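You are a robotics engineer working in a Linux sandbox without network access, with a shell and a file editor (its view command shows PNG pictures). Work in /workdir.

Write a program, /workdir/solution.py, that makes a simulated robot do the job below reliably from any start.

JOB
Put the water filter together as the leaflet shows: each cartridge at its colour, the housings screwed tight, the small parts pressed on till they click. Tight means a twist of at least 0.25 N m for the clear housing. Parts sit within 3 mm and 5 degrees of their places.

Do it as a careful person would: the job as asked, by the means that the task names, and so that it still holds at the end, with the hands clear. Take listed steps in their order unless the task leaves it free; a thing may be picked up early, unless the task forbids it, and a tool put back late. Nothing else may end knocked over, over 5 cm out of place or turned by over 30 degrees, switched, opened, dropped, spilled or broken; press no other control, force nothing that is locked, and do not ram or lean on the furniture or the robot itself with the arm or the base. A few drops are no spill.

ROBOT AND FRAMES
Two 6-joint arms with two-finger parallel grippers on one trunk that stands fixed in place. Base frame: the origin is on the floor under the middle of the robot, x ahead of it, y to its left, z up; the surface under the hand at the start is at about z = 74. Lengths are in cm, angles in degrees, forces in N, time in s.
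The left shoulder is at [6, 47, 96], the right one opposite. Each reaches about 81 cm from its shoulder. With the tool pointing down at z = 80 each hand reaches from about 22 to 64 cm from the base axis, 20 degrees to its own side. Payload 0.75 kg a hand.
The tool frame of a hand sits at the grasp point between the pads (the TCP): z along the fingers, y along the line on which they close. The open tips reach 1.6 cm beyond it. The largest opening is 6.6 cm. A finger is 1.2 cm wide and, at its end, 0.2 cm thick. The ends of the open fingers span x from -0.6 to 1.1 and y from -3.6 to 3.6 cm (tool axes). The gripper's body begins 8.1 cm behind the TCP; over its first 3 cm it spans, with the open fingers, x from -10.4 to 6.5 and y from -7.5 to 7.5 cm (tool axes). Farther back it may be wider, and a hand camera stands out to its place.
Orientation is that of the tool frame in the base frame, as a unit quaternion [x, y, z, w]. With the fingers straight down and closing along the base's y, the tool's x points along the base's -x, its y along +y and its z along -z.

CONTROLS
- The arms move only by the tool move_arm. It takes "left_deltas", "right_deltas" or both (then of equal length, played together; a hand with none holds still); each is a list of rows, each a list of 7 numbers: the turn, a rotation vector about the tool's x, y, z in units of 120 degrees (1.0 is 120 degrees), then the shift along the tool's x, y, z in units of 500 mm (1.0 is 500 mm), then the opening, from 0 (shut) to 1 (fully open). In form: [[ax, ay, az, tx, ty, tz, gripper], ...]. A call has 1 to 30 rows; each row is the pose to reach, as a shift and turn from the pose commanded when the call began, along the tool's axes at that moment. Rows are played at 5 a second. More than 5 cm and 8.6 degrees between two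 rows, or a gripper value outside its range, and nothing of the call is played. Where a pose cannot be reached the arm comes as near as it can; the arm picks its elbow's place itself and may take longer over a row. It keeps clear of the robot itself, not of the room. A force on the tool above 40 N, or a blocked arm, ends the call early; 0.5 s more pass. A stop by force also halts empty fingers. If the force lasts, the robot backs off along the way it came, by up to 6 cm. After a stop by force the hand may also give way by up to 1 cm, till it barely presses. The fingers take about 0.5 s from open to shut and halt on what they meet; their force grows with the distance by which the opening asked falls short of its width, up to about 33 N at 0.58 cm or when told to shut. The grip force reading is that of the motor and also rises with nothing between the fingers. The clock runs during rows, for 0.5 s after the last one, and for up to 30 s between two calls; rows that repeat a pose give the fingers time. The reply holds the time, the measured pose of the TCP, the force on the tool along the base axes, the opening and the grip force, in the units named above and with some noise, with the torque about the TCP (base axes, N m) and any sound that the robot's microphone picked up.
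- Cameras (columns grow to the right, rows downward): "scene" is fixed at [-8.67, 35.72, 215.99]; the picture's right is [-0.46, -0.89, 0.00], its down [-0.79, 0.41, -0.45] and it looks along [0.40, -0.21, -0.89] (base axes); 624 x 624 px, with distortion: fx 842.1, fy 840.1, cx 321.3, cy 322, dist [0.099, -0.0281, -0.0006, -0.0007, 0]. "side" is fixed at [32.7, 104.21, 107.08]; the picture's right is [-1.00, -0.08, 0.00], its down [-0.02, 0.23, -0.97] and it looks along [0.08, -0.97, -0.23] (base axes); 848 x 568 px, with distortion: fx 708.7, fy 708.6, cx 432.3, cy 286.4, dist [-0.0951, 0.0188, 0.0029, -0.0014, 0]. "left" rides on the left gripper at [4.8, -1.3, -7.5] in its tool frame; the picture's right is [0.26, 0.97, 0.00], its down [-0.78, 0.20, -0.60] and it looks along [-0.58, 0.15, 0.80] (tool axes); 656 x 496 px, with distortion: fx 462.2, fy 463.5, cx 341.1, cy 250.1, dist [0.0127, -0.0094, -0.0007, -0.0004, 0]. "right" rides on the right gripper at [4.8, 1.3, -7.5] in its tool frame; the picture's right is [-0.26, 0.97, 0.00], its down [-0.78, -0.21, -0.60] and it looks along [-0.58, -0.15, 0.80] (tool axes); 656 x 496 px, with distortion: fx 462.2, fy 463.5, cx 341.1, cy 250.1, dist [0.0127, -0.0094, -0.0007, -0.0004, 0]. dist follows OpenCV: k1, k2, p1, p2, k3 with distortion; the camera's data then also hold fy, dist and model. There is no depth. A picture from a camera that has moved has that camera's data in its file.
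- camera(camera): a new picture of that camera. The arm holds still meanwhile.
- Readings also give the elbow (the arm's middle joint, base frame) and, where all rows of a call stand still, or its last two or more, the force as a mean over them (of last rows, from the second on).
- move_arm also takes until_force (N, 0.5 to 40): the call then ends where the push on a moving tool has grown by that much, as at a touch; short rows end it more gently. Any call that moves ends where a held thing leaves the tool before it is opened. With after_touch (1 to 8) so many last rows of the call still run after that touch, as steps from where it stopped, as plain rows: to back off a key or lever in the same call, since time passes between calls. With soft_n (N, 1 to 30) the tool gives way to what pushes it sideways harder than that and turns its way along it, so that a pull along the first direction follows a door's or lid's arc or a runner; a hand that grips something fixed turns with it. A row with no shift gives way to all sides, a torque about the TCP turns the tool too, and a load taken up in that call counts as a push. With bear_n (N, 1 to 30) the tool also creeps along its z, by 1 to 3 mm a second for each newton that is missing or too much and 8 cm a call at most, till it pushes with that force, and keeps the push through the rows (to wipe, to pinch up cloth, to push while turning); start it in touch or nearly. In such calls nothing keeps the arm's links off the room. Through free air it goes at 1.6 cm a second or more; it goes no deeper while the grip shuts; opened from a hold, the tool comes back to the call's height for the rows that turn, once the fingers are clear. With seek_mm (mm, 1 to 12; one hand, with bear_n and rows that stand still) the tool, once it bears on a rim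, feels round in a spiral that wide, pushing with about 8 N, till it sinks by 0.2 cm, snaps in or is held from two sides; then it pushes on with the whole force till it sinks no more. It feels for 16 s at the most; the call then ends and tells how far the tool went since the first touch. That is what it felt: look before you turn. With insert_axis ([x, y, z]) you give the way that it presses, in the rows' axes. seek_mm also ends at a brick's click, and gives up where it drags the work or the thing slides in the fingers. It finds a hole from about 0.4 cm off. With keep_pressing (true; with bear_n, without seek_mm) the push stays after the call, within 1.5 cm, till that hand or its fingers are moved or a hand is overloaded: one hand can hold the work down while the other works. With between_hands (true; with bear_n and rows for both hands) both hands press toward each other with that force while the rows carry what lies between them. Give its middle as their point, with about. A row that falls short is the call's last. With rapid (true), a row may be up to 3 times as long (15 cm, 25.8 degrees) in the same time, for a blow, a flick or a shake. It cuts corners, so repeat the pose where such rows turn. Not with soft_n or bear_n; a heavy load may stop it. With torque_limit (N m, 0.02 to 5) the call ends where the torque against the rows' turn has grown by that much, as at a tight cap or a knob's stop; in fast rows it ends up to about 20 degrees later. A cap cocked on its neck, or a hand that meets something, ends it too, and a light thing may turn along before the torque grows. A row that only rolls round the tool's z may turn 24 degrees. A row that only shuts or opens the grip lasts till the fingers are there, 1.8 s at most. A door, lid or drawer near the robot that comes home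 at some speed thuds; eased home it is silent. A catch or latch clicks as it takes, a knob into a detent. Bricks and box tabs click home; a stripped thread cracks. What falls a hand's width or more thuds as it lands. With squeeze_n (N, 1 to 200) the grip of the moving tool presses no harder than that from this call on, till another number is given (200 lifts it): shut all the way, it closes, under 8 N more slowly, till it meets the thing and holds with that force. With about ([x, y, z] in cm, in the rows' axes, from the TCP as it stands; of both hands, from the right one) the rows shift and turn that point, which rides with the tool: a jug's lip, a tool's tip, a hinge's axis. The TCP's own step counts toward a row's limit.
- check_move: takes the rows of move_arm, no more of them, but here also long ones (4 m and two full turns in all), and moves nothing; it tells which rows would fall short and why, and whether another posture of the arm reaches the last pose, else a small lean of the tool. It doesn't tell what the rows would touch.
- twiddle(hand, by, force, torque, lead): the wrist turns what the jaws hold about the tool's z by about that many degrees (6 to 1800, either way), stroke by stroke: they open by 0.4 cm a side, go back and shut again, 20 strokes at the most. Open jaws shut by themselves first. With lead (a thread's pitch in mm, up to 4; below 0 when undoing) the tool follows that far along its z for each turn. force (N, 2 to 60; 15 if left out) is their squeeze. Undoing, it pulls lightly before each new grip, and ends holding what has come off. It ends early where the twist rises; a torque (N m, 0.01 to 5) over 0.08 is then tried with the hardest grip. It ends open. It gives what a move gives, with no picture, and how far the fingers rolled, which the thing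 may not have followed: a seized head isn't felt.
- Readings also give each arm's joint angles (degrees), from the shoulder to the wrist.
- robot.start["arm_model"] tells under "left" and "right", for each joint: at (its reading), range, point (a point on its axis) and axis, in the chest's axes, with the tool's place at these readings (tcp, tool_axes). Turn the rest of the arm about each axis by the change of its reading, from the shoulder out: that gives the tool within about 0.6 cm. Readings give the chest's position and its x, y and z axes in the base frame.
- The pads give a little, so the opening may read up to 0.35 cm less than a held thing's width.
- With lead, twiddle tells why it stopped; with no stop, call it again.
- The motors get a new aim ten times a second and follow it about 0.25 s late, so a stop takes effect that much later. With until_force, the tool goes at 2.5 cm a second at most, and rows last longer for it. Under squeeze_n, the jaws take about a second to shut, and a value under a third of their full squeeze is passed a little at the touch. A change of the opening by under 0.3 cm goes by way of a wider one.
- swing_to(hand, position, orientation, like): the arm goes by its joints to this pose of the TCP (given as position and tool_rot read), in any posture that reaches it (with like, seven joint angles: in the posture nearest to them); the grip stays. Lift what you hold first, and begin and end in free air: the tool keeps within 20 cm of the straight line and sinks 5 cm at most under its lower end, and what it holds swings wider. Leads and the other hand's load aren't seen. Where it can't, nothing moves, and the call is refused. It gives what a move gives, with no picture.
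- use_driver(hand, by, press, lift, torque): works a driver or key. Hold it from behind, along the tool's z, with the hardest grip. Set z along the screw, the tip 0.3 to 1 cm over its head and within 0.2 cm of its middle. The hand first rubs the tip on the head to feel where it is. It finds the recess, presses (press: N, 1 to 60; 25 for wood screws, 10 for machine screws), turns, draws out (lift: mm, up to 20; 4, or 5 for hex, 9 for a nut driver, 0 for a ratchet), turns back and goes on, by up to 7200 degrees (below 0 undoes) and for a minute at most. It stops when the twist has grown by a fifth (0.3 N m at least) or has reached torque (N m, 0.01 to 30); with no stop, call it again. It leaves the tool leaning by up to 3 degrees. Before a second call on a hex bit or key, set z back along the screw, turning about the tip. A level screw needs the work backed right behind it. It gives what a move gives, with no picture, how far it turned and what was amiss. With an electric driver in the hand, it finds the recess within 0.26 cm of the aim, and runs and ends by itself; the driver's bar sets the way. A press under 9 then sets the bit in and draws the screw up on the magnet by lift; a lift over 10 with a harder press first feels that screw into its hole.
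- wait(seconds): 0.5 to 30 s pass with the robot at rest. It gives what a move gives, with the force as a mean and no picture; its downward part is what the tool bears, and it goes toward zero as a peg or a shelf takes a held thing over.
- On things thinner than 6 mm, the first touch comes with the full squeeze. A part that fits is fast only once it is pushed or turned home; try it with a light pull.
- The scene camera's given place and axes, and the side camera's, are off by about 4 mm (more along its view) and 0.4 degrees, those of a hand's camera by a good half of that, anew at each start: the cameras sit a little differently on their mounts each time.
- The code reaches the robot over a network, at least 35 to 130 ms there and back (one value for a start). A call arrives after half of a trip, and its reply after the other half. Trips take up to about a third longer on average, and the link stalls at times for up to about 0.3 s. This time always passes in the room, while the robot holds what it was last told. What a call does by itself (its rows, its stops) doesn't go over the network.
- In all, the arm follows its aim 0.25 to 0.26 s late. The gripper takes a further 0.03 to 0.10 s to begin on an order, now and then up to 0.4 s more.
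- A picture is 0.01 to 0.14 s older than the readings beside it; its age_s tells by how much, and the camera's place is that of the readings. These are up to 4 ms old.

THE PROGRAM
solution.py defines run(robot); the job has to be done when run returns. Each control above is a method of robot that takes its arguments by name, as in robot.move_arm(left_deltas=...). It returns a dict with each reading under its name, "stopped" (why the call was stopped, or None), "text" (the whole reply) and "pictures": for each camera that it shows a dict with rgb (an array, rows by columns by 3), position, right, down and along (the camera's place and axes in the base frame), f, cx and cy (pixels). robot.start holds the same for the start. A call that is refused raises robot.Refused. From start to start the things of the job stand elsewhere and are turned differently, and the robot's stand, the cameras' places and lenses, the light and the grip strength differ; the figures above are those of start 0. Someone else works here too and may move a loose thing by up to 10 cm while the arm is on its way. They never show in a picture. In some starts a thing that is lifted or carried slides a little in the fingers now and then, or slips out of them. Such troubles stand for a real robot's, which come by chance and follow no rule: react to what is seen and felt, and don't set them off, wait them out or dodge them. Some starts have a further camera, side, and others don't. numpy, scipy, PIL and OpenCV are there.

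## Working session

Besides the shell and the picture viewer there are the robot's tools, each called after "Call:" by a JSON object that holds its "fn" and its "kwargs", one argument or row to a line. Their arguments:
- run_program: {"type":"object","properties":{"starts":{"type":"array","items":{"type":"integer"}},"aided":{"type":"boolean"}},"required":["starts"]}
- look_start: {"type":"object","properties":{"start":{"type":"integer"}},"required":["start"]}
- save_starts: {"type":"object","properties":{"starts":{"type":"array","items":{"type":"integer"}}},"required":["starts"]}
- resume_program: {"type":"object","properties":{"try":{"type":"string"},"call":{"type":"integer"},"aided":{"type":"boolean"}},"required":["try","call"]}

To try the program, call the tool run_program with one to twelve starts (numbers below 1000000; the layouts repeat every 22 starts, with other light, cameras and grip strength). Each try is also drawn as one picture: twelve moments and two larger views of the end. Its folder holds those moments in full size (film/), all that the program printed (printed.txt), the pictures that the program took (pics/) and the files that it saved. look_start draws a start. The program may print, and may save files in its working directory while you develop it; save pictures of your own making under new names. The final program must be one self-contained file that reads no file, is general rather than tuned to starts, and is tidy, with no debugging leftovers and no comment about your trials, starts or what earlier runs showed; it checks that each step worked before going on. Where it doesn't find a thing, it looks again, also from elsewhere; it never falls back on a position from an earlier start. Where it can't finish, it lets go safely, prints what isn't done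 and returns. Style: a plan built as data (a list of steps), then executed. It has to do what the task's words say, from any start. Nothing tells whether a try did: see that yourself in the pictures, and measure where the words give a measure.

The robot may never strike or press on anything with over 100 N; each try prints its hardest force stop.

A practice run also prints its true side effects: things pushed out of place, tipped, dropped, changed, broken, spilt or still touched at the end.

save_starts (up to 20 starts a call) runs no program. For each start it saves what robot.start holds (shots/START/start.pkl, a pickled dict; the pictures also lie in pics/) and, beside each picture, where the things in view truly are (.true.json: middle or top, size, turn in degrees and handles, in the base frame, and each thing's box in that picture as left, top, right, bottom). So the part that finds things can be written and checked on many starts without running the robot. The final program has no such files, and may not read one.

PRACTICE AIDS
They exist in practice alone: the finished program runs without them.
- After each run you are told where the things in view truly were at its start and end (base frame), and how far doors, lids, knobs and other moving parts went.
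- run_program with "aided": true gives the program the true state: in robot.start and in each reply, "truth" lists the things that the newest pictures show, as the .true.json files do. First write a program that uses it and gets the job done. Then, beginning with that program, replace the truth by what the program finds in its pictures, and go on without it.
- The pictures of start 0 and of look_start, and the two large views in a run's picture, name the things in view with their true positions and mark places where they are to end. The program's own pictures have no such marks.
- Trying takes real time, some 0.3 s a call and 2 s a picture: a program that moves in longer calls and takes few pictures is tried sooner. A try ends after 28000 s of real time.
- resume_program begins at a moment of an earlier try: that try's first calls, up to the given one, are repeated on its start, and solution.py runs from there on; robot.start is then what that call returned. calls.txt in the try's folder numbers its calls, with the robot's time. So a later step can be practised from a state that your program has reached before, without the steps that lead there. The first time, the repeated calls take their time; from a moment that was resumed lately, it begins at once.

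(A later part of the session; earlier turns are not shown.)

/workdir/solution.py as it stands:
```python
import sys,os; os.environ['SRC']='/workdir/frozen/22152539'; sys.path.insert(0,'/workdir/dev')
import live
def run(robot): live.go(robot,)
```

```bash
cd /workdir && cat src/l_fit.py
```

```text
# ---------------------------------------------------------------- handling parts

# The offsets at which a part is offered to its seat, one after the other.
PECKS = [np.zeros(3)] + [radius * heading(137.5 * k) for k, radius in enumerate(np.linspace(0.08, 0.3, 13))]
# A seal goes over its socket far side first: how far ahead, how high and how much it leans.
SEAL_PATH = ((0.3, 2.2, 7), (0.3, 1.5, 7), (0.1, 1.25, 7), (-0.08, 1.0, 7), (0, 0.6, 4), (0, 0.15, 0))
TIGHT = 0.33  # N m


class Fitter(Lookout):
    """Takes parts, carries them and fits them."""

    def __init__(self, robot):
        super().__init__(robot)
        self.journey = None

    def look_in_hand(self, clear=True):
        """Measures how the part lies in the fingers and tells if it has slid.
        In clear air a doubtful picture is backed by one from higher up."""
        views, part, before, hold = [self.look()], self.part, self.held, self.journey.hold
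        if self.arm.opening < hold.width - 0.7:
            raise Trouble(f"the {part.name} has left the hand")
        self.held, share = held_pose(part, before, hold.pad, views)
        if clear and (share < 0.35 or differ(before, self.held, 0.6, 9)):
            self.follow(self.arm.arc(self.arm.q, raised(self.arm, self.arm.q, self.arm.pose[0][2] + 2)))
            views.append(self.look())
            self.held, share = held_pose(part, before, hold.pad, views)
        note('in hand', self.held[0] - before[0], turn_of(self.held[1] @ before[1].T), share, len(views))
        shot(views[-1], [placed(placed(part.shape, self.held), views[-1].tool)], 'held')
        return differ(before, self.held, 0.5, 4)

    def pick(self, journey):
        """Looks at the part and takes it, unless it lies otherwise than the journey supposed."""
        part, hold, arm, before = journey.part, journey.hold, journey.arm, journey.part.pose
        note('pick', part.name, part.pose[0], arm.hand, hold.height, hold.tilt, SPINS[journey.spin], journey.cost, journey.straight)
        if journey.cost == np.inf:
            part.miss()
            raise Trouble(f"no hand can bring the {part.name} there")
        self.journey = journey
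        self.use(arm)
        if journey.straight and self.measured_by is not arm:
            self.inspect(part.kind, self.room.seat(journey.step))
        views = self.observe(placed(part.shape, part.pose), self.room.tubes([part]),
                             1 + (part.kind in POINTED or self.room.astray(part)))
        self.locate(part, views, 1.5)
        self.watch()
        if differ(part.pose, before, 1.2, 9):
            return
        arm.set_grip(hold.opening(TO_PICK))
        self.travel(self.reach(journey.grasp(4)))
        self.locate(part, views + [self.look()], 0.5)
        self.glide(journey.grasp(3))
        self.glide(journey.grasp(), 0.7)
        arm.settle(*journey.grasp(), 0.15, 0.12, 2)
        if heights(*journey.grasp(), FULL_OPENING)[0] < self.room.floor + 0.05:
            arm.press(self.reach(journey.grasp()), 1.5)
        note('at grasp', *arm.error(*journey.grasp()), arm.force)
        arm.set_grip(0, squeeze_n=200)
        note('closed', arm.opening, hold.width, *arm.error(*journey.grasp()))
        if not -0.55 < arm.opening - hold.width < 0.3:
            raise Trouble(f"the fingers did not close well on the {part.name}")
        p, R = relative(arm.pose, part.pose)
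        self.part, part.pose, part.missed_at = part, None, np.zeros((0, 3))
        self.held = p - [0, (p + hold.height * R[:, 2])[1], 0], R
        self.glide((arm.pose[0] + journey.rise * UP, arm.pose[1]), 1.0)
        self.look_in_hand()

    def over(self, pose, height, offset=0.0):
        """The tool's pose that holds the part this far above a pose."""
        return self.journey.hold.letting_go(tool_for((pose[0] + height * UP + offset, pose[1]), self.held), pose)

    def height_over(self, pose):
        return within(self.arm.pose, self.held)[0][2] - pose[0][2]

    def back_off(self, opening):
        """Opens the fingers and draws them back."""
        self.arm.relax()
        self.arm.set_grip(opening)
        self.part, (p, R) = None, self.arm.pose
        self.glide((p - 4 * R[:, 2], R), 1.0)

    def set_down(self, pose):
        self.glide(self.over(pose, 0.7), 1.0)
        self.arm.settle(*self.over(pose, 0.7), 0.3, 0.2, 2)
        self.glide(self.over(pose, 0), 0.25)
        self.arm.press(self.reach(self.over(pose, 0)), 1.5)
        note('set down', within(self.arm.pose, self.held)[0] - pose[0], self.arm.force)
        self.room.put(self.part, (np.r_[within(self.arm.pose, self.held)[0][:2], pose[0][2]], pose[1]))
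        self.back_off(self.journey.hold.opening(TO_LEAVE))

    def offer_seal(self, pose, offset):
        """Hooks the seal over its socket with the far side first, or with another side if that strains the arm."""
        def hooking(side):
            R = self.over(pose, 0)[1]
            ahead = rot_z(side) @ unit((R[:, 2] - R[:, 0]) * [1, 1, 0])
            path = [self.over((pose[0] + forth * ahead, rot_vec(lean * np.cross(UP, ahead)) @ pose[1]), height, offset)
                    for forth, height, lean in SEAL_PATH]
            q = np.array([inverse(self.arm.hand, *tool) for tool in path]) - self.arm.offset
            return strain(q).max() + 4 * (side != 0) + 2 * abs(np.sin(np.radians(side))), side, path

        _, side, path = min(map(hooking, range(0, 360, 30)))
        self.glide(path[0], 0.5)
        self.arm.settle(*path[0], 0.05, 0.15)
        for tool in path[1:]:
            self.glide(tool, 0.2)
        self.look_in_hand(clear=False)
        p, R = within(self.arm.pose, self.held)
        note('seal at', p - pose[0], R[:, 2], self.arm.force, side)
        return p[2] - pose[0][2] + SHAPES["seal"][0, 7] * norm(R[:2, 2]) < 1.25

    def offer(self, pose, offset):
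        """Lowers the part on to its seat, this far off its middle; tells if it went home."""
        kind, arm = self.part.kind, self.arm
        lip, arm.heard = SEATS[kind].lip - SEATS[kind].leave, ""
        self.glide(self.over(pose, lip + 0.6, offset), 0.5)
        arm.settle(*self.over(pose, lip + 0.6, offset), 0.05, 0.15)
        self.glide(self.over(pose, lip - 0.75, offset), 0.25)
        note('offer', offset, within(arm.pose, self.held)[0] - pose[0], lip, arm.force)
        if self.height_over(pose) > lip - 0.3:
            return False
        if lip > 2:
            self.glide(self.over(pose, 0.8, offset), 0.8)
            arm.settle(*self.over(pose, 0.8, offset), 0.07, 0.2, 2)
        self.glide(self.over(pose, 0, offset), 0.25)
        for force in (4, 8, 12, 16) if kind in POSTS else (2,) if kind == "housing" else (6,):
            arm.press(self.reach(self.over(pose, 0, offset)), force)
            note('press', force, within(arm.pose, self.held)[0] - pose[0], arm.force, arm.heard)
            if "snap" in arm.heard:
                return True
        self.look_in_hand(clear=False)
        note('home?', within(arm.pose, self.held)[0] - pose[0], within(arm.pose, self.held)[1][:, 2])
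        return kind not in POSTS and not differ(within(arm.pose, self.held), pose, 0.45, 8)

    def insert(self, step, pose):
        """Offers the part to its seat till it goes home or slides in the fingers."""
        part, seal = self.part, step.kind == "seal"
        for offset in PECKS[:4] if seal else PECKS:
            if (self.offer_seal if seal else self.offer)(pose, offset):
                part.step, part.seat = step, self.room.seat(step)
                return self.back_off(self.journey.hold.opening(TO_LEAVE))
            self.arm.relax()
            self.glide(self.over(pose, rise_from(step.kind)), 0.7)
            if self.look_in_hand():
                return
        self.measured_by = None
        raise Trouble(f"the {part.name} does not go on")

    def measure_seated(self, part):
        """The pose on the base in which the hand's camera shows a part that has been put on its seat."""
        room, (p, R), seat = self.room, part.seat, SEATS[part.kind]
        views = self.inspect(part.kind, part.seat, part)
        others = room.tubes([part])
        heights_ = np.arange(seat.end, min(seat.lip, seat.leave + 1.5) + 0.2, 0.3)
        guesses = [(np.r_[p[:2], z], R) for z in (heights_[:1] if part.kind in POSTS else heights_)]
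        if part.kind == "seal":
            guesses += [(np.r_[p[:2], 0.7], rot_vec(14 * heading(way))) for way in range(0, 360, 45)]
        spread = [0.15, 0.15, 0.2, *[3 if part.kind == "seal" else 0.01 if part.kind in POSTS else 0.6] * 2,
                  5 if part.kind in POINTED else 0.01]
        fits = [fit_shape(part.shape, within(room.base, guess), views, others, spread, (7, 4, 3, 2))
                for guess in guesses]
        pose, share = max(fits, key=lambda fit: fit[1])
        if share < 0.4:
            pose, share = max((pose, share), any_slant(part, middle(part.shape, pose), views, others),
                              key=lambda fit: fit[1])
            note('any slant', share)
        score = best_near(part, [pose], views, others, 0.15)[0]
        note('seated', part.name, relative(room.base, pose)[0] - [*part.step.at, seat.end], turn_of(relative(room.base, pose)[1] @ R.T), share, score)
        [shot(view, [placed(part.shape, pose)], 'seated') for view in views]
        if share < 0.3 or score < 0.15:
            part.seat = None
            raise Trouble(f"the {part.name} is not on its seat")
        return relative(room.base, pose)

    def check(self, part):
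        """Makes sure that the part is where it is to end; if not, it counts as loose again."""
        p, R = self.room.seat(part.step)
        aim = p + (SEATS[part.kind].end - SEATS[part.kind].leave) * UP, R
        found = self.measure_seated(part)
        heard = self.journey.arm.heard
        if differ(found, aim, 0.28, 4.0) or part.kind in POSTS and heard.rfind("snap") <= heard.rfind("pop"):
            part.seat, part.pose = None, within(self.room.base, found)
            raise Trouble(f"the {part.name} sits amiss")
        part.seat = found if part.kind == "cartridge" else aim

    def turn(self, part, force):
        """Turns a housing by strokes, for about a turn; tells if it came tight."""
        centre = within(self.room.base, part.seat)[0]
        arm, hold, first, last = turning_range(self.arms, self.room, (centre, np.eye(3)), self.room.points())
        self.use(arm)
        if self.measured_by is not arm:
            self.inspect(part.kind, part.seat, part)
        centre = within(self.room.base, (np.r_[part.step.at, part.seat[0][2]], np.eye(3)))[0] + hold.height * UP

        def tool(azimuth, back=0.0):
            R = tool_rot(azimuth, hold.tilt)
            return centre - R @ (hold.pad + [0, 0, back]), R

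        def azimuth():
            return first + wrap(bearing(arm.pose[1][:, 1]) - 90 - first)

        def sweep(end, push=0, **options):
            marks = np.linspace(azimuth(), end, 2 + int(abs(end - azimuth()) / 6))[1:]
            return arm.follow([self.reach(tool(mark)) for mark in marks], 1, -push * UP, **options)

        def centred():
            p, R = arm.pose
            return centre + 0.6 * R[:, 1] * [1, 1, 0] * (R[:, 1] @ (p + R @ hold.pad - centre))

        self.travel(self.reach(tool(first, 4)))
        self.glide(tool(first), 0.7)
        turned = stops = 0
        while True:
            arm.set_grip(0, squeeze_n=200)
            if abs(arm.opening - hold.width) > 0.55:
                raise Trouble("the fingers did not close well on the housing")
            centre = centred()
            free = sweep(last, force, torque_limit=TIGHT)
            stroke = first - azimuth()
            note('stroke', free, round(stroke), arm.pose[0] + arm.pose[1] @ hold.pad - centre, centre, arm.force, arm.torque, arm.opening)
            stops = 0 if free else stops + 1 if stroke < 18 else 1
            turned += max(stroke, 15)
            centre = centred() - THREAD_PITCH * stroke / 360 * UP
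            if stops == 2 or turned > 380 and not stops:
                break
            arm.relax()
            arm.set_grip(FULL_OPENING)
            sweep(first)
        self.back_off(FULL_OPENING)
        return stops == 2

    def tighten(self, part):
        """Screws a housing down till the twist stops the wrist, or till the fingers slip on it."""
        seat, tight, before = SEATS[part.kind], False, np.inf
        for _ in range(8):
            found = self.measure_seated(part)
            height = found[0][2]
            askew = norm(found[0][:2] - part.step.at) > 0.5 or found[1][2, 2] < 0.995
            if askew or height > max(seat.leave, before) - 0.12:
                part.seat, part.pose = None, within(self.room.base, found)
                raise Trouble("the housing has not caught its thread")
            part.seat = np.r_[part.step.at, height], np.eye(3)
            if height < seat.end + 0.15 and (tight or before < seat.end + 0.15):
                return
            tight, before = self.turn(part, 5 if height > seat.leave - 0.15 else 2), height
        raise Trouble("the housing does not come tight")

    def carry(self, step=None):
        """Takes the held part to its next stop and leaves it there, unless it slides on the way."""
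        pose, final = self.journey.next_stop(self.held, step is not None and self.measured_by is self.arm)
        rise = rise_from(self.part.kind) if final else LIFT
        higher = self.over(pose, rise + 1)
        self.travel(self.reach(higher if self.arm.solve(*higher) is not None else self.over(pose, rise)))
        self.watch()
        if self.look_in_hand():
            return
        if final:
            self.insert(step, pose)
        else:
            self.set_down(pose)

    def fit(self, step):
        """Carries out a step of the plan, from wherever it has got to."""
        for _ in range(16):
            fitted = [part for part in self.room.parts if part.seat and part.step == step]
            if fitted:
                return (self.tighten if step.kind == "housing" else self.check)(fitted[0])
            if self.part:
                self.carry(step)
                continue
            parts = [part for part in self.room.loose() if (part.kind, part.colour) == (step.kind, step.colour)]
            if not parts:
                self.look_round()
                raise Trouble(f"the {step.colour} {step.kind} had to be sought")
            amiss = [part for part in parts if beyond_base(self.room.base, part.pose[0]) < 0]
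            self.pick(choose_journey(self.arms, self.room, amiss or parts, step))
        raise Trouble("the part does not get to its seat")

    def draw_base_near(self, step):
        """Slides the base over the table if the first step finds a seat out of easy reach, or a later one its post."""
        room = self.room
        bare = not any(part.seat for part in room.parts)
        for pulls in range(20):
            if self.part:
                self.carry()
                continue
            if bare:
                needs = ALL_SEATS
                if too_far(needs, flat(room.base[0]), flat(room.base[1][:, 0])) < (0.8 if pulls else 1.8):
                    return
            elif step.kind not in POSTS or seat_stands(self.arms, room, step, room.points(room.loose())).min() < 9:
                return
            else:
                needs = [wrist_need(self.arms, room, step)]
            pull = Pull(self.arms, room, needs)
            note('too far', too_far(needs, flat(room.base[0]), flat(room.base[1][:, 0])), pull.missed, pull.arm.hand, pull.post, pull.hold.tilt, pull.length * pull.way)
            if not pull.length:
                return
            blocking = [part for part in room.loose() if self.blocks(part, pull)]
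            if blocking:
                self.pick(Journey(self.arms, room, blocking[0]))
            else:
                self.draw_base(pull)

    def draw_base(self, pull):
        arm, room, post = pull.arm, self.room, (np.r_[pull.post, 0], np.eye(3))
        self.use(arm)
        if self.measured_by is not arm:
            self.inspect("post", post)
        arm.set_grip(pull.hold.opening(TO_PICK))
        self.travel(self.reach(pull.tool(room.base, 4)))
        self.watch()
        p, R = pull.tool(room.base)
        self.glide((p + 0.4 * UP, R), 0.7)
        arm.settle(p + 0.4 * UP, R, 0.1, 0.2, 2)
        arm.press(self.reach((p, R)), 2)
        arm.set_grip(0, squeeze_n=200)
        done = 0
        for lead in np.arange(0.3, pull.length + 4, 0.6):
            if arm.opening < 0.4 or done > pull.length - 0.3:
                break
            arm.follow([self.reach((p + lead * pull.way, R))], 1, min(5 + 5 * lead, 12) * pull.way - 3 * UP)
            done = (arm.pose[0] - p) @ pull.way
            note('pull', lead, *arm.error(p + done * pull.way, R), done, arm.force, arm.opening)
        room.base, self.measured_by = pull.bases[int(np.clip(round(done), 0, pull.length))], None
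        self.back_off(pull.hold.opening(TO_PICK))
        self.inspect("post", post)

    def blocks(self, part, pull):
        """Whether a loose part is in the way of a pull on the base."""
        points = shell(placed(part.shape, part.pose))
        gaps = [beyond_base(base, points).min() for base in pull.bases]
        postures = [pull.arm.solve(*pull.tool(base, back)) for base in pull.bases for back in (0, 4)]
        return min(gaps[1:]) < min(1.5, gaps[0]) or any(
            clearance(pull.arm, q, points, 0, 3.5, NOTHING) < 1 for q in postures if q is not None)

    def get_clear(self):
        """Draws the hand back from what it touches."""
        arm, (p, R) = self.arm, self.arm.pose
        if self.part and arm.opening < self.journey.hold.width - 0.7:
            step = self.journey.step
            if step and not differ(within(arm.pose, self.held), within(self.room.base, self.room.seat(step)), 7, 180):
                self.part.step, self.part.seat = step, self.room.seat(step)
            self.part = None
        arm.relax()
        if not self.part:
            arm.set_grip(max(arm.grip * FULL_OPENING, arm.opening + TO_LEAVE))
        away = rise_from(self.part.kind) * UP if self.part else -4 * R[:, 2]
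        arm.follow(arm.line((p, R), (p + away, R), 1.0) or [arm.q])

    def recover(self):
        if self.journey:
            self.journey.part.snags = self.journey.part.snags + self.journey.snag
        self.get_clear()
        self.look_again()

    def leave_off(self):
        """Puts down what the hand holds and parks."""
        self.get_clear()
        for _ in range(4):
            if self.part:
                self.carry()
        self.park()
```

```bash
cd /workdir && for d in runs/029_start*; do echo "== $d"; grep -n "TROUBLE" $d/log.txt | cut -c1-150; done; cat dev/ck.py dev/live.py dev/launch.sh
```

```text
== runs/029_start67
27:  59 TROUBLE the fingers did not close well on the red seal
75: 175 TROUBLE the arm was stopped
238: 569 TROUBLE the arm was stopped
285: 709 TROUBLE the clear housing is not where it was
435:1107 TROUBLE the chrome spout does not go on
443:1128 TROUBLE the chrome spout is not where it was
== runs/029_start68
149: 326 TROUBLE the blue end cap is not where it was
152: 349 TROUBLE the blue end cap had to be sought
329: 871 TROUBLE the green elbow sits amiss
368:1015 TROUBLE the green elbow does not go on
395:1089 TROUBLE the green elbow sits amiss
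== runs/029_start69
317: 827 TROUBLE the green elbow sits amiss
343: 888 TROUBLE the green elbow sits amiss
== runs/029_start70
28:  57 TROUBLE the fingers did not close well on the red seal
50: 101 TROUBLE the fingers did not close well on the red seal
59: 115 TROUBLE the red seal is not where it was
66: 131 TROUBLE the fingers did not close well on the red seal
72: 138 TROUBLE the red seal is not where it was
79: 152 TROUBLE the red seal is not where it was
84: 159 TROUBLE the red seal is not where it was
93: 176 TROUBLE the fingers did not close well on the red seal
== runs/029_start71
127: 278 TROUBLE the blue end cap is not where it was
145: 329 TROUBLE the blue end cap had to be sought
309: 810 TROUBLE no hand can bring the green elbow there
312: 835 TROUBLE the green elbow had to be sought
314: 840 TROUBLE no hand can bring the green elbow there
317: 863 TROUBLE the green elbow had to be sought
319: 868 TROUBLE no hand can bring the green elbow there
322: 891 TROUBLE the green elbow had to be sought
324: 896 TROUBLE no hand can bring the green elbow there
327: 919 TROUBLE the green elbow had to be sought
== runs/029_start77
48:  99 TROUBLE something has been moved
1099:1012 TROUBLE no hand can bring the black knob there
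1106:1017 TROUBLE no hand can bring the black knob there
1113:1022 TROUBLE no hand can bring the black knob there
1120:1027 TROUBLE no hand can bring the black knob there
1127:1032 TROUBLE no hand can bring the black knob there
1134:1037 TROUBLE no hand can bring the black knob there
1141:1042 TROUBLE no hand can bring the black knob there
1152:1051 TROUBLE the black knob is not where it was
== runs/029_start78
89: 206 TROUBLE no hand can bring the orange cartridge there
191: 410 TROUBLE the arm was stopped
== runs/029_start80
== runs/029_start82
152: 344 TROUBLE the arm was stopped
195: 432 TROUBLE the arm was stopped
213: 481 TROUBLE the fingers did not close well on the blue end cap
244: 574 TROUBLE the blue end cap had to be sought
248: 597 TROUBLE the blue end cap had to be sought
252: 620 TROUBLE the blue end cap had to be sought
255: 625 TROUBLE no hand can bring the blue end cap there
258: 648 TROUBLE the blue end cap had to be sought
262: 671 TROUBLE the blue end cap had to be sought
265: 676 TROUBLE no hand can bring the blue end cap there
268: 699 TROUBLE the blue end cap had to be sought
== runs/029_start85
118: 261 TROUBLE the blue end cap is not where it was
363: 912 TROUBLE there is no clear way
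import sys,glob,re; sys.path.insert(0,'/workdir/dev')
import all as A
from all import *
def ck(run,n=None):
    d=glob.glob(f'/workdir/runs/{run}')[0]; ns=sorted(int(f.split('_')[-1][:-4]) for f in glob.glob(d+'/ck_*.pkl')); k=max(x for x in ns if n is None or x<=n)
    class U(pickle.Unpickler):
        def persistent_load(s,i): return None
    return U(open(f'{d}/ck_{k}.pkl','rb')).load()[0]
def log(run): return open(f'/workdir/runs/{run}/log.txt').read().split('\n')
def ws(run): return sorted(int(f[-8:-4]) for f in glob.glob(f'/workdir/runs/{run}/w*.pkl'))
# development only: logging, pictures and checkpoints round the real program
import all as A
from all import *
from hook import *
import hook,traceback,resource
ST=dict(robot=None,n=0)
def fmt(x):
    if isinstance(x,(float,np.floating)): return f'{x:.2f}'
    if isinstance(x,np.ndarray): return '['+' '.join(fmt(v) for v in x)+']'
    if isinstance(x,(tuple,list)): return '('+' '.join(fmt(v) for v in x)+')'
    return str(x)
def note(*a): say(f"{ST['robot'].n:4d}",*map(fmt,a))
def shot(v,Ts,name=''):
    im=bright(v); n=ST['robot'].n
    for T in Ts:
        for p in v.project(outline(v,T,np.vstack(Ts),6)[0]): cv2.circle(im,tuple((p*8).round().astype(int)),6,(255,0,255),-1,cv2.LINE_AA,3)
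    cv2.imwrite(f'v{v.call:04d}_{name}.jpg',im[::-1,::-1])
A.note,A.shot=note,shot
_look=Lookout.look
def look(s):
    v=_look(s); v.call=s.robot.n
    d={k:x for k,x in v.__dict__.items() if k not in('clear','rgb')}; d['png']=cv2.imencode('.png',v.rgb)[1]; d['held']=s.held; d['part']=s.part and s.part.name; d['hand']=s.arm.hand
    pickle.dump(d,open(f'w{v.call:04d}.pkl','wb')); return v
Lookout.look=look
_persist=A.persist
def persist(f,action,tries=8):
    step=getattr(action,'args',[None])[0]
    if f.room: checkpoint(f.robot,(f,ST.get('plan')),f'{step and tuple(step)} mem={resource.getrusage(0).ru_maxrss//1000} cpu={time.process_time():.0f}')
    if step and ST.get('until') and ST['until'](step): raise SystemError('stop here')
    if step and f.robot.truth and ST.get('truth'): pass
    return _persist(f,action,tries)
A.persist=persist
_mp=A.shut_in
def shut_in(arms,room,plan):
    e=_mp(arms,room,plan); ST['plan']=e+[s for s in plan if s not in e]; note('early',[s.kind for s in e]); return e
A.shut_in=shut_in
def go(robot,until=None,resume=None,only=None):
    robot=ST['robot']=Spy(robot); ST['until']=until
    try:
        if resume:
            f,plan=restore(robot,*resume); ST['plan']=plan
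            if plan is None:
                plan=make_plan(f.room,('white','black','orange')); persist(f,functools.partial(f.draw_base_near,plan[0])); shut_in(f.arms,f.room,plan); plan=ST['plan']
            for step in plan:
                if any(p.seat and p.step==step for p in f.room.parts) or only and not only(step): continue
                if step.kind in POSTS: persist(f,functools.partial(f.draw_base_near,step))
                persist(f,functools.partial(f.fit,step))
            persist(f,f.park)
        else: A.run(robot)
    except BaseException as e: say(traceback.format_exc() if not isinstance(e,SystemError) else 'stopped'); print('ended by',repr(e))
    say(f'== end t={robot.t} real={time.time()-T0:.0f}')
#!/bin/bash
# usage: launch.sh 'arguments of go'   -- freezes the sources and writes a development solution.py
d=/workdir/frozen/$(date +%d%H%M%S); mkdir -p $d; cp /workdir/src/*.py $d
cat > /workdir/solution.py <<F
import sys,os; os.environ['SRC']='$d'; sys.path.insert(0,'/workdir/dev')
import live
def run(robot): live.go(robot,$1)
F
```

```bash
cd /workdir && cat src/c_view.py src/e_shape.py; sed -n 100,166p src/d_calib.py
```

```text
# ---------------------------------------------------------------- pictures

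class View:
    """A picture, its lens and the pose of its camera."""

    def __init__(self, picture):
        self.rgb = picture["rgb"]
        self.focal = np.array([picture["f"], picture.get("fy", picture["f"])])
        self.centre = np.array([picture["cx"], picture["cy"]])
        self.dist = np.array(picture.get("dist", np.zeros(5)), float)
        self.p = np.array(picture["position"], float)
        u, _, vt = np.linalg.svd(np.array([picture["right"], picture["down"], picture["along"]]).T)
        self.R = u @ vt
        self.size = np.array(self.rgb.shape[1::-1])
        self.clear = np.ones(self.rgb.shape[:2], np.float32)  # 0 where the fingers hide the room
        self.white = np.full(3, np.percentile(self.rgb, 97))

    def project(self, points):
        c = (np.asarray(points) - self.p) @ self.R
        xy = np.clip(c[..., :2] / np.maximum(c[..., 2:], 0.05), -1.6, 1.6)
        x, y, r = xy[..., 0], xy[..., 1], (xy ** 2).sum(-1)
        k1, k2, p1, p2, _ = self.dist
        s = 1 + k1 * r + k2 * r * r
        bent = np.stack([x * s + 2 * p1 * x * y + p2 * (r + 2 * x * x),
                         y * s + p1 * (r + 2 * y * y) + 2 * p2 * x * y], -1)
        return bent * self.focal + self.centre

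    def slopes(self, pixels):
        K = np.array([[self.focal[0], 0, self.centre[0]], [0, self.focal[1], self.centre[1]], [0, 0, 1]])
        return cv2.undistortPoints(np.asarray(pixels, float).reshape(-1, 1, 2), K, self.dist).reshape(-1, 2)

    def sample(self, image, pixels):
        """The image's values at these pixels; zero outside it."""
        flat = np.asarray(pixels, np.float32).reshape(-1, 2)
        padded = np.resize(flat, (len(flat) // 500 + 1, 500, 2))
        values = cv2.remap(image, padded, None, cv2.INTER_LINEAR)
        return values.reshape(-1, *image.shape[2:])[:len(flat)].reshape(*pixels.shape[:-1], *image.shape[2:])

    def tones(self):
        """The picture with the white of the filter's base as 1."""
        return cv2.GaussianBlur((self.rgb / self.white).astype(np.float32), (0, 0), 0.7)

    def hues(self):
        """For each pixel the logarithms of red to green, of blue to green and of the brightness."""
        r, g, b = np.log(self.tones + 0.02).transpose(2, 0, 1)
        return np.dstack([r - g, b - g, np.maximum(np.maximum(r, g), b)])

    def tints(self):
        return cv2.GaussianBlur(self.hues[..., :2] * 2.5, (0, 0), 0.8)

    def grain(self):
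        """For each pixel how clear an edge runs through it, as a vector at twice the angle of its normal."""
        gx, gy = (cv2.Sobel(self.tones, cv2.CV_32F, k, 1 - k, scale=1 / 8) for k in (1, 0))
        xx, xy, yy = (gx * gx).sum(2), (gx * gy).sum(2), (gy * gy).sum(2)
        return np.dstack([xx - yy, 2 * xy]) * (self.clear / (xx + yy + 0.015 ** 2))[..., None]

    def likeness(self, colour, pixels=None):
        """How much like a colour (its hues from and to) the pixels are, from 0 to 1."""
        hues = self.hues if pixels is None else self.sample(self.hues, pixels)
        beyond = np.maximum(np.maximum(colour[0] - hues, hues - colour[1]), 0) / [0.05, 0.06, 0.2]
        return np.exp(-0.5 * (beyond ** 2).sum(-1)).astype(np.float32)

    def normals(self, points, tangents):
        """Pixels of points on edges, and the directions across those edges."""
        pixels = self.project(points)
        t = self.project(points + 0.01 * tangents) - pixels
        return pixels, t[:, ::-1] * [1, -1] / (norm(t)[:, None] + 1e-9)

    def edges(self, pixels, across, reach, image, masked=True):
        """How far along `across` the best edge lies from each pixel, and how clear it is (0 to 1)."""
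        steps = np.arange(-reach - 1.5, reach + 1.6, 0.5)
        spots = pixels[:, None] + across[:, None] * steps[:, None]
        profile = self.sample(image, spots)
        change = norm(profile[:, 4:] - profile[:, :-4])
        peak = (change[:, 1:-1] >= change[:, :-2]) & (change[:, 1:-1] > change[:, 2:])
        worth = peak * np.sqrt(change[:, 1:-1]) * np.exp(-0.7 * (steps[3:-3] / reach) ** 2)
        rows, best = np.arange(len(pixels)), worth.argmax(1)
        a, b, c = (change[rows, best + k] for k in range(3))
        found = steps[3:-3][best] + 0.25 * (a - c) / np.minimum(a - 2 * b + c, -1e-6) * peak[rows, best]
        seen = self.sample(self.clear if masked else np.ones_like(self.clear), spots).min(1) > 0.99
        return found, peak[rows, best] * seen * np.clip(b / 0.08 - 0.25, 0, 1)


def refine(misses, weights, x, home, spread, scale, rounds=3):
    """Robust least squares: the misses are in pixels; x stays within about `spread` of `home`."""
    for _ in range(rounds):
        r = misses(x)
        J = np.array([(misses(x + 1e-3 * e) - r) / 1e-3 for e in np.eye(len(x))]).T
        w = weights / (1 + (r / scale) ** 2) ** 2
        information = J.T @ (J * w[:, None]) + np.diag(1 / spread ** 2)
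        x = x - np.linalg.solve(information, J.T @ (w * r) + (x - home) / spread ** 2)
    return x, information


# ---------------------------------------------------------------- shapes in pictures
# A shape is a list of tubes, a row each: one end (3), the other end (3), outer radius, inner radius,
# whether its ends show as edges, and whether it hides what is behind it.

def upright(low, high, outer, inner=0.0, at=(0.0, 0.0), ends=True, opaque=True):
    return [*at, low, *at, high, outer, inner, ends, opaque]


def placed(tubes, pose):
    p, R = pose
    return np.c_[p + tubes[:, :3] @ R.T, p + tubes[:, 3:6] @ R.T, tubes[:, 6:]]


def within(frame, pose):
    """A pose given in a frame, in that frame's parent."""
    return frame[0] + frame[1] @ pose[0], frame[1] @ pose[1]


def relative(frame, pose):
    return frame[1].T @ (pose[0] - frame[0]), frame[1].T @ pose[1]


def differ(a, b, shift, turn):
    """Whether two poses lie farther apart than this."""
    return bool(norm(a[0] - b[0]) > shift or norm(turn_of(a[1] @ b[1].T)) > turn)


def tool_for(pose, held):
    """The pose of the tool that gives a held part this pose."""
    R = pose[1] @ held[1].T
    return pose[0] - R @ held[0], R


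def unit(v):
    return v / (norm(v)[..., None] + 1e-12)


def circle(axis, count):
    """Unit vectors round an axis."""
    first = unit(np.cross(axis, [0.21, 0.97, 0.11]))
    a = np.linspace(0, 2 * np.pi, count, endpoint=False)[:, None]
    return np.cos(a) * first + np.sin(a) * np.cross(axis, first)


def grid(*ranges):
    """All combinations of values about zero, for ranges given as (half their width, step)."""
    marks = [np.arange(-int(half / step + 1e-6), int(half / step + 1e-6) + 1) * step for half, step in ranges]
    return np.stack(np.meshgrid(*marks, indexing="ij"), -1).reshape(-1, len(ranges))


def hidden(points, eye, tubes, skin=0.02):
    """Which points lie behind or in a tube as seen from the eye."""
    tubes = tubes[tubes[:, 9] > 0]
    axis, length = unit(tubes[:, 3:6] - tubes[:, :3]), norm(tubes[:, 3:6] - tubes[:, :3])
    start, way = points[:, None] - tubes[:, :3], (eye - points)[:, None]
    s_along, w_along = (start * axis).sum(-1), (way * axis).sum(-1) + 1e-9
    start, way = start - s_along[..., None] * axis, way - w_along[..., None] * axis
    ends = np.array([skin - s_along, length - skin - s_along]) / w_along
    speed = (way ** 2).sum(-1) + 1e-9
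    nearest = -(start * way).sum(-1) / speed
    gap = ((start + nearest[..., None] * way) ** 2).sum(-1)
    outer, inner = (np.sqrt(np.maximum(r ** 2 - gap, 0) / speed)
                    for r in (tubes[:, 6] - skin, (tubes[:, 7] + skin) * (tubes[:, 7] > 0)))
    enter = np.maximum(np.maximum(ends.min(0), nearest - outer), 0)
    leave = np.minimum(np.minimum(ends.max(0), nearest + outer), 1)
    return ((leave > enter) & ((enter < nearest - inner) | (leave > nearest + inner))).any(1)


def visible(view, points, tubes):
    seen = ((points - view.p) @ view.R[:, 2] > 2) & (view.sample(view.clear, view.project(points)) > 0.99)
    for some in np.array_split(np.flatnonzero(seen), 1 + seen.sum() // 1500):
        seen[some] = ~hidden(points[some], view.p, tubes)
    return seen


def outline(view, tubes, others, spacing=7):
    """Points on the edges of tubes that the view can see, and the edges' directions there."""
    points, tangents = [np.zeros((0, 3))], [np.zeros((0, 3))]
    for tube in tubes:
        a, b, outer, inner = tube[:3], tube[3:6], tube[6], tube[7]
        axis, to_eye = unit(b - a), view.p - (a + b) / 2
        per_cm = view.focal[0] / norm(to_eye) / spacing
        for radius in (outer, inner)[:int(tube[8]) * (1 + (inner > 0))]:
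            round_ = circle(axis, int(np.clip(6.3 * radius * per_cm, 10, 48)))
            if not tube[9]:  # of a clear tube only the contour of the top shows
                round_ = round_[(round_ @ (view.p - b) > radius) != (axis @ (view.p - b) > 0)]
            for end in (a, b) if tube[9] else (b,):
                points.append(end + radius * round_)
                tangents.append(np.cross(axis, round_))
        flat = to_eye - axis * (to_eye @ axis)
        if norm(flat) > outer * 1.05:
            lean = outer / norm(flat)
            count = int(np.clip(norm(b - a) * per_cm, 1, 16))
            spine = a + (b - a) * (np.arange(count)[:, None] + 0.5) / count
            for side in (-1, 1):
                points.append(spine + outer * (lean * unit(flat) + side * np.sqrt(1 - lean ** 2)
                                               * np.cross(axis, unit(flat))))
                tangents.append(np.tile(axis, (count, 1)))
    points, tangents = np.vstack(points), np.vstack(tangents)
    seen = visible(view, points, np.vstack([tubes, others]))
    return points[seen], tangents[seen]


def skin(tubes, inset=0.0):
    """Points spread over the outside of tubes, or that far inside them."""
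    points = []
    for tube in tubes:
        a, b, outer, inner = tube[:3], tube[3:6], tube[6], tube[7]
        round_ = circle(unit(b - a), int(np.clip(6 * outer, 5, 14)))
        count = int(np.ceil(norm(b - a) / 1.5))
        radius = max(outer - inset, (outer + inner) / 2)
        points += [a + (b - a) * (k + 0.5) / count + radius * round_ for k in range(count)]
        points += [end + (outer + inner) / 2 * round_[::2] for end in (a, b)]
    return np.vstack(points)


def edge_scores(view, tubes, others, shifts, blur):
    """How well the edges of the tubes lie on edges of the picture, for each of many shifts."""
    points, tangents = outline(view, tubes, others, 2.5 * blur)
    if len(points) < 5:
        return np.zeros(len(shifts))
    across = view.normals(points, tangents)[1]
    doubled = np.c_[across[:, 0] ** 2 - across[:, 1] ** 2, 2 * across[:, 0] * across[:, 1]]
    every = len(points) // 120 + 1
    pixels = view.project(points[::every] + shifts[:, None])
    low = np.clip(pixels.min((0, 1)).astype(int) - 12, 0, view.size - 2)
    high = np.clip(pixels.max((0, 1)).astype(int) + 12, low + 2, view.size)
    grain = cv2.GaussianBlur(view.grain[low[1]:high[1], low[0]:high[0]], (0, 0), blur)
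    return (view.sample(grain, pixels - low) * doubled[::every]).sum((1, 2)) / (pixels.shape[1] + 4)


def colour_scores(view, tubes, others, shifts, colour):
    """How much of the tubes has their colour in the picture, for each of many shifts; 0.5 where none shows."""
    points = skin(tubes, 0.2)
    points = points[visible(view, points, others)]
    points = points[::len(points) // 30 + 1]
    if len(points) < 3:
        return np.full(len(shifts), 0.5)
    return view.likeness(colour, view.project(points + shifts[:, None])).mean(1)


def fit_shape(tubes, pose, views, others, spread, reaches=(5, 3, 2), frames=None):
    """Adjusts a shape's pose to the edges in the views; also tells which share of its edge points fits.
    With frames, the pose is in a frame that stood elsewhere in each view, such as a tool's.
    A shape that is mostly clear goes by its tint alone."""
    x, spread, tinted = np.zeros(6), np.array(spread, float), tubes[:, 9].mean() < 0.3
    frames = frames or [ORIGIN] * len(views)
    for reach in reaches:
        marks = []
        for view, frame in zip(views, frames):
            p, R = within(frame, moved_by(pose, x))
            points, tangents = outline(view, placed(tubes, (p, R)), others)
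            if len(points):
                pixels, across = view.normals(points, tangents)
                found, weights = view.edges(pixels, across, reach, view.tints if tinted else view.tones)
                marks.append((view, frame, (points - p) @ R, pixels + across * found[:, None], across, weights))
        if not marks:
            return pose, 0.0

        def misses(x):
            return np.concatenate([((view.project(p + points @ R.T) - pixels) * across).sum(1)
                                   for view, frame, points, pixels, across, _ in marks
                                   for p, R in [within(frame, moved_by(pose, x))]])

        weights = np.concatenate([mark[-1] for mark in marks])
        x, _ = refine(misses, weights * 0.3, x, np.zeros(6), spread, reach * 0.6)
    return moved_by(pose, x), float((weights * (np.abs(misses(x)) < 1.2)).sum() / (len(weights) + 12))
        nearest = np.partition(gap, 1, axis=1)
        a = np.flatnonzero(nearest[:, 0] < 0.55 * nearest[:, 1])
        b = gap[a].argmin(1)
        if len(a) >= 20:
            agree = cv2.findEssentialMat(slopes[i][a], slopes[j][b], np.eye(3), cv2.RANSAC, 0.999, 0.002)[1]
            links += list(np.c_[first[i] + a, first[j] + b][agree.ravel() > 0])
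    graph = coo_matrix((np.ones(len(links)), np.array(links).T), shape=(first[-1],) * 2)
    spot = connected_components(graph, directed=False)[1]
    seen_by = np.repeat(np.arange(len(views)), np.diff(first))
    count = np.bincount(spot)
    keep = ((count >= 3) & (count == np.bincount(np.unique(np.c_[spot, seen_by], axis=0)[:, 0])))[spot]
    return seen_by[keep], np.unique(spot[keep], return_inverse=True)[1], np.vstack(slopes)[keep]


def sum_by(index, values):
    total = np.zeros((index.max() + 1, *values.shape[1:]))
    np.add.at(total, index, values)
    return total


def calibrate(cameras, tours):
    """Finds the joints' zero errors and the cameras' mounts with which all views agree.
    Gives the spots that were seen, in the room, and the remaining miss in pixels."""
    prior = block_diag(*[block_diag(np.diag(1 / np.array([1, 1, 1, 4, 4, 4]) ** 2.0), camera.find_fingers(tour))
                         for camera, tour in zip(cameras, tours)])
    for camera, tour in zip(cameras, tours):
        for view in tour:
            camera.read_joints(view)
            camera.place(view)
    views = [view for tour in tours for view in tour]
    seen_by, spot, slopes = track_features(views)

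    def poses(x):
        found = []
        for camera, tour, y in zip(cameras, tours, x.reshape(-1, 12)):
            at, turned = moved_by(camera.mount, y[6:])
            found += [(p + R @ at, R @ turned) for p, R in (forward(camera.arm.hand, v.q + y[:6]) for v in tour)]
        return (np.array(part)[seen_by] for part in zip(*found))

    x = np.zeros(len(prior))
    p, R = poses(x)
    d = np.einsum("nij,nj->ni", R, np.c_[slopes, np.ones(len(slopes))])
    away = np.eye(3) - d[:, :, None] * d[:, None] / (d ** 2).sum(1)[:, None, None]
    points = np.linalg.solve(sum_by(spot, away) + 1e-4 * np.eye(3), sum_by(spot, away @ p[..., None]))[..., 0]
    for round_ in range(12):
        p, R = poses(x)
        c = np.einsum("nji,nj->ni", R, points[spot] - p)
        depth = np.maximum(c[:, 2:], 5)
        r = (c[:, :2] / depth - slopes) * 460
        w = 0.3 * (c[:, 2] > 8) / np.sqrt(1 + (norm(r) / max(0.7, 30 * 0.5 ** round_)) ** 2)
        D = np.concatenate([np.eye(2) / depth[..., None], -(c[:, :2] / depth ** 2)[..., None]], 2)
        D *= 460 * w[:, None, None]
        Jp = D @ R.transpose(0, 2, 1)
        Jx = D @ np.stack([np.einsum("nji,nj->ni", R2, points[spot] - p2) - c
                           for p2, R2 in (poses(x + 1e-3 * e) for e in np.eye(len(x)))], -1) / 1e-3
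        JpT, rw = Jp.transpose(0, 2, 1), (r * w[:, None])[..., None]
        own = np.linalg.inv(sum_by(spot, JpT @ Jp) + 1e-3 * np.eye(3))
        mixed, pull = sum_by(spot, JpT @ Jx), sum_by(spot, JpT @ rw)
        S = np.einsum("nab,nac->bc", Jx, Jx) - np.einsum("nab,nac->bc", mixed, own @ mixed) + prior
        g = np.einsum("nab,nac->b", Jx, rw) - np.einsum("nab,nac->b", mixed, own @ pull) + prior @ x
        step = -np.linalg.solve(S, g)
        x, points = x + step, points - (own @ (pull + (mixed @ step)[..., None]))[..., 0]
    for camera, tour, y in zip(cameras, tours, x.reshape(-1, 12)):
        camera.arm.offset, camera.mount = y[:6], moved_by(camera.mount, y[6:])
        for view in tour:
            camera.place(view)
    return points, np.median(norm(r))
```

```bash
cd /workdir && sed -n 140,156p runs/029_start68/log.txt | cut -c1-190; echo; sed -n 120,150p runs/029_start71/log.txt | cut -c1-190; echo; sed -n 112,124p runs/029_start85/log.txt | cut -c1-190; echo;  sed -n 352,372p runs/029_start85/log.txt | cut -c1-190; echo; sed -n 82,96p runs/029_start78/log.txt | cut -c1-190
```

```text
 314 offer [0.00 0.00 0.00] [0.07 0.09 0.12] 0.85 [0.70 -0.50 1.80]
 316 press 6 [0.05 0.08 -0.02] [2.20 -1.40 11.60] 
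 317 in hand [0.01 0.00 -0.02] [0.00 -0.00 -0.00] 0.64 1
 317 home? [0.03 0.09 -0.01] [-0.00 -0.00 1.00]
 324 base [-0.01 0.02 -0.01] -0.00 0.84
 324 seated blue end cap [0.15 0.04 -0.00] [0.05 0.11 0.00] 0.86 0.83
== checkpoint 324 t=516.0 real=843 ('end cap', 'blue', (5.0, 2.5), 0) mem=327 cpu=60
 324 pick blue end cap [44.60 12.93 74.06] left 1.95 26 210 0.12 True
 326 locate blue end cap [-0.08 0.05 -0.00] [-0.00 -0.00 0.00] 0.25 0.49 1.00
 326 TROUBLE the blue end cap is not where it was
 331 found blue end cap 0.00 None
 349 found blue end cap 0.65 ([44.99 13.42 74.37] [-0.48 -0.28 0.83] -150.00)
 349 TROUBLE the blue end cap had to be sought
 354 pick blue end cap [44.99 13.42 74.37] left 1.95 34 10 0.07 True
 358 locate blue end cap [0.05 -0.15 -0.06] [-3.57 0.14 -2.65] 0.70 0.72 1.00
 362 locate blue end cap [0.01 -0.01 -0.01] [0.16 -0.29 0.08] 0.72 0.71 1.00
 364 at grasp [-0.04 0.06 0.11] [-0.09 0.20 0.16] [-2.30 1.60 0.80]

 264 home? [0.01 -0.08 0.01] [-0.04 -0.01 1.00]
 271 base [0.05 -0.02 -0.01] -0.05 0.66
 271 seated blue end cap [-0.04 0.14 -0.01] [-0.09 0.01 0.00] 0.88 0.74
== checkpoint 271 t=389.6 real=659 ('end cap', 'blue', (-3.5, 2.5), 0) mem=322 cpu=47
 271 pick blue end cap [42.85 28.15 74.44] left 1.95 34 230 0.18 True
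 276 base [-0.11 0.02 -0.01] -0.18 0.68
 278 locate blue end cap [-0.16 0.17 0.00] [-0.00 0.00 0.00] 0.26 0.47 1.00
 278 TROUBLE the blue end cap is not where it was
 283 found blue end cap 0.00 None
 283 pick blue end cap [41.45 43.20 74.44] left 1.95 34 260 0.23 True
 285 locate blue end cap [-0.30 -0.14 -0.03] [0.00 0.00 0.00] 0.63 0.83 1.00
 289 locate blue end cap [0.09 0.01 -0.14] [0.00 -0.00 0.00] 0.79 0.83 1.00
 292 at grasp [-0.02 0.09 0.04] [-0.01 0.12 0.11] [1.40 0.80 0.30]
 293 closed 1.64 1.74 [0.04 0.07 0.07] [-0.07 -0.07 0.03]
 295 in hand [-0.02 0.01 0.07] [0.00 -0.00 -0.00] 0.52 1
 295 next stop 0.00 [59.08 8.26 84.95] True
 298 in hand [0.02 -0.00 -0.00] [0.00 -0.00 -0.00] 0.61 1
 300 offer [0.00 0.00 0.00] [-0.12 0.08 0.10] 0.85 [1.50 -0.80 1.70]
 302 press 6 [-0.12 0.15 -0.00] [3.10 -2.10 10.60] 
 303 in hand [0.02 -0.00 -0.02] [-0.00 -0.00 0.00] 0.51 1
 303 home? [-0.14 0.16 0.00] [0.00 -0.01 1.00]
 310 base [0.01 0.04 -0.05] 0.17 0.73
 310 seated blue end cap [0.03 0.11 0.01] [0.02 0.04 0.00] 0.74 0.80
== checkpoint 310 t=448.5 real=755 ('end cap', 'blue', (5.0, 2.5), 0) mem=322 cpu=53
 329 found blue end cap 0.36 ([42.85 27.51 74.75] [0.00 0.56 0.83] 90.00)
 329 TROUBLE the blue end cap had to be sought
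 334 pick blue end cap [42.85 27.51 74.75] left 1.95 26 350 0.02 True
 338 locate blue end cap [0.11 -0.06 -0.23] [0.64 1.99 5.25] 0.80 0.71 1.00
 342 locate blue end cap [0.04 0.03 -0.02] [0.46 0.27 1.75] 0.63 0.72 1.00
 344 at grasp [-0.04 0.07 -0.01] [-0.13 -0.18 0.00] [-1.50 0.90 1.40]
 345 closed 1.66 1.74 [-0.27 0.19 -0.02] [0.14 0.45 -0.12]

 255 base [-0.01 -0.02 -0.00] 0.07 0.69
 255 seated white cartridge [-0.06 -0.00 -0.06] [0.21 0.03 -0.00] 0.83 0.84
== checkpoint 255 t=400.3 real=659 ('end cap', 'blue', (5.0, 2.5), 0) mem=312 cpu=50
 255 pick blue end cap [36.20 9.95 74.07] left 1.95 41 60 0.44 True
 257 locate blue end cap [-0.08 0.07 0.00] [-0.00 -0.00 0.00] 0.68 0.71 1.00
 261 locate blue end cap [-0.06 0.04 0.09] [0.00 0.00 -0.00] 0.33 0.00 1.00
 261 TROUBLE the blue end cap is not where it was
 266 found blue end cap 0.77 ([40.05 2.25 74.07] [0.00 0.00 1.00] 0.00)
 266 pick blue end cap [32.53 -1.27 74.07] left 1.95 41 210 0.47 True
 268 locate blue end cap [-0.12 0.16 -0.00] [-0.00 0.00 0.00] 0.71 0.72 1.00
 272 locate blue end cap [0.02 -0.05 -0.03] [-0.00 -0.00 -0.00] 0.81 0.81 1.00
 274 at grasp [0.00 -0.01 -0.05] [-0.23 0.49 -0.06] [1.10 0.40 1.20]
 275 closed 1.63 1.74 [0.06 0.02 -0.04] [-0.10 0.31 -0.07]

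 891 offer [0.00 0.00 0.00] [-0.03 0.01 0.34] 1.10 [-3.80 4.20 1.10]
 893 press 4 [-0.04 -0.04 0.10] [0.50 -0.10 8.30] 
   [894 t=1522.4] heard: snap
 894 press 8 [-0.04 0.02 0.01] [5.90 -5.30 10.40] snap
 901 base [-0.00 0.02 0.02] -0.10 0.57
 901 seated black knob [0.02 0.01 0.01] [-0.00 0.00 -0.00] 0.61 0.67
== checkpoint 901 t=1531.8 real=2764 ('spout', 'chrome', (13.5, 3.0), 0) mem=312 cpu=117
== checkpoint 901 t=1531.8 real=2764 ('spout', 'chrome', (13.5, 3.0), 0) mem=312 cpu=117
 901 pick chrome spout [40.40 -31.35 74.07] right 2.30 55 140 6.67 True
 906 base [-0.06 -0.11 -0.07] 0.28 0.61
 910 locate chrome spout [-0.52 0.02 -0.05] [0.00 0.00 -1.59] 0.47 0.29 1.00
 912 TROUBLE there is no clear way
 917 pick chrome spout [39.88 -31.33 74.02] right 5.40 -50 290 8.19 True
 921 locate chrome spout [0.04 0.09 -0.14] [-0.00 0.00 -2.98] 0.59 0.52 1.00
 925 locate chrome spout [-0.10 -0.06 0.14] [0.00 0.00 -3.29] 0.46 0.35 0.34
 929 at grasp [-0.06 0.08 0.13] [0.20 0.07 -0.08] [-2.30 -1.20 0.80]
 930 closed 0.75 0.80 [-0.03 0.03 0.09] [0.16 -0.07 -0.03]
 934 in hand [0.27 -0.14 0.90] [0.94 6.74 1.01] 0.49 2
 934 next stop 0.22 [61.95 -4.16 77.71] True
 938 in hand [-0.03 0.01 0.02] [0.00 -0.00 0.00] 0.39 1
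 942 offer [0.00 0.00 0.00] [0.10 0.02 0.78] 1.10 [-4.10 -3.10 5.30]

 189 in hand [0.00 0.00 -0.00] [-0.00 -0.00 0.00] 0.72 1
 199 in hand [0.01 -0.00 -0.04] [-0.00 -0.00 0.00] 0.37 1
 199 seal at [0.01 -0.01 0.42] [0.01 -0.00 1.00] [5.70 -2.40 -0.90] 0
 206 base [-0.01 0.02 -0.02] 0.10 0.62
 206 seated red seal [-0.03 0.01 -0.06] [0.89 0.60 -0.00] 0.65 0.88
== checkpoint 206 t=319.1 real=521 ('cartridge', 'orange', (5.0, 2.5), 0) mem=327 cpu=43
 206 pick orange cartridge [79.60 28.32 74.48] left 5.20 0 0 inf False
 206 TROUBLE no hand can bring the orange cartridge there
 211 found orange cartridge 0.23 ([77.15 26.75 74.48] [0.00 0.00 1.00] 0.00)
 211 pick orange cartridge [77.15 26.75 74.48] left 5.20 55 330 3.35 True
 213 locate orange cartridge [2.34 1.63 0.02] [-0.00 -0.00 0.00] 0.84 0.92 1.00
 214 pick orange cartridge [79.49 28.38 74.50] left 6.50 55 350 6.43 True
 216 locate orange cartridge [0.02 -0.00 -0.01] [-0.00 -0.00 -0.00] 0.79 0.91 1.00
 220 locate orange cartridge [-0.08 0.03 0.06] [-0.00 -0.00 0.00] 0.79 0.78 0.60
 223 at grasp [-0.07 -0.05 0.10] [0.25 -0.25 -0.08] [-5.50 2.10 0.80]
```

```bash
cd /workdir && for s in 67 68 69 78 80 85; do echo == $s; grep -E "stroke|seated clear" runs/029_start$s/log.txt | awk '{ if ($2=="stroke") printf "%s%s ", substr($3,1,1), $4; else printf "| h=%s\n", $7 }'; done
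```

```text
== 67
| h=0.89]
T59 T59 T59 T59 T59 T59 T59 | h=0.55]
T60 T59 T60 T59 T59 T59 T59 | h=0.19]
T59 T59 T59 T59 F12 F-1 | h=0.01]
| h=0.88]
T79 T79 T79 T79 T79 | h=0.51]
T80 T80 T80 T79 T80 | h=0.20]
T79 T79 T80 F47 F1 | h=-0.07]
| h=0.87]
T89 T90 T89 T89 T89 | h=0.50]
T79 T80 T79 T79 T79 | h=0.18]
T79 T79 F78 F1 | h=-0.02]
== 68
| h=0.96]
T78 T78 T79 T79 T79 | h=0.59]
T79 T80 T79 T79 T79 | h=0.27]
T79 T79 T79 F57 F3 | h=0.05]
| h=0.91]
T79 T80 T79 T79 T79 | h=0.57]
T60 T60 T60 T60 T60 T60 T60 | h=0.20]
T60 T59 T60 T60 F7 F2 | h=-0.01]
| h=0.85]
T88 T89 T89 T89 T89 | h=0.48]
T89 T89 T89 T89 T89 | h=0.09]
T89 T89 F15 F2 | h=-0.06]
== 69
| h=0.87]
T59 T59 T59 T59 T59 T59 T59 | h=0.53]
T59 T59 T59 T59 T59 T59 T59 | h=0.17]
T59 T59 T59 T59 F11 F0 | h=-0.03]
| h=0.84]
T79 T79 T80 T79 T79 | h=0.54]
T79 T79 T79 T79 T79 | h=0.23]
T79 T79 T79 F56 F2 | h=-0.00]
| h=0.86]
T90 T89 T89 T90 T89 | h=0.51]
T88 T89 T89 T89 T89 | h=0.11]
T90 T89 F19 F1 | h=-0.02]
== 78
| h=0.98]
T49 T49 T50 T50 T50 T50 T50 T50 | h=0.61]
T49 T50 T50 T50 T50 T50 T50 T50 | h=0.28]
T49 T49 T50 T50 T50 F23 F2 | h=0.09]
| h=0.92]
T89 T89 T89 T89 T89 | h=0.56]
T69 T70 T69 T69 T70 T69 | h=0.20]
T69 T70 T70 F10 F2 | h=0.00]
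| h=0.86]
T90 T89 T89 T89 T89 | h=0.50]
T89 T90 T90 T89 T90 | h=0.12]
T80 T80 F31 F3 | h=-0.04]
== 80
| h=0.89]
T59 T59 T59 T59 T59 T59 T59 | h=0.53]
T59 T59 T59 T59 T59 T59 T59 | h=0.20]
T39 T39 T39 T40 T40 T40 F15 F4 | h=-0.04]
| h=0.88]
T79 T79 T79 T80 T80 | h=0.53]
T79 T80 T80 T80 T80 | h=0.15]
T70 T70 T70 F68 F0 | h=-0.07]
| h=0.81]
T90 T90 T90 T89 T90 | h=0.43]
T80 T79 T79 T80 T80 | h=0.12]
T80 T80 F75 F3 | h=-0.11]
== 85
| h=0.91]
T49 T49 T49 T49 T49 T49 T49 T49 | h=0.60]
T49 T49 T49 T50 T49 T49 T49 T49 | h=0.28]
T49 T49 T49 T49 T50 T49 F4 F2 | h=-0.00]
| h=0.93]
T89 T89 T89 T89 T89 | h=0.56]
T89 T89 T89 T89 T89 | h=0.18]
T89 T89 F6 F0 | h=0.01]
| h=0.91]
T89 T89 T89 T89 T89 | h=0.53]
T89 T89 T89 T89 T89 | h=0.16]
T89 T90 F12 F1 | h=0.00]
```

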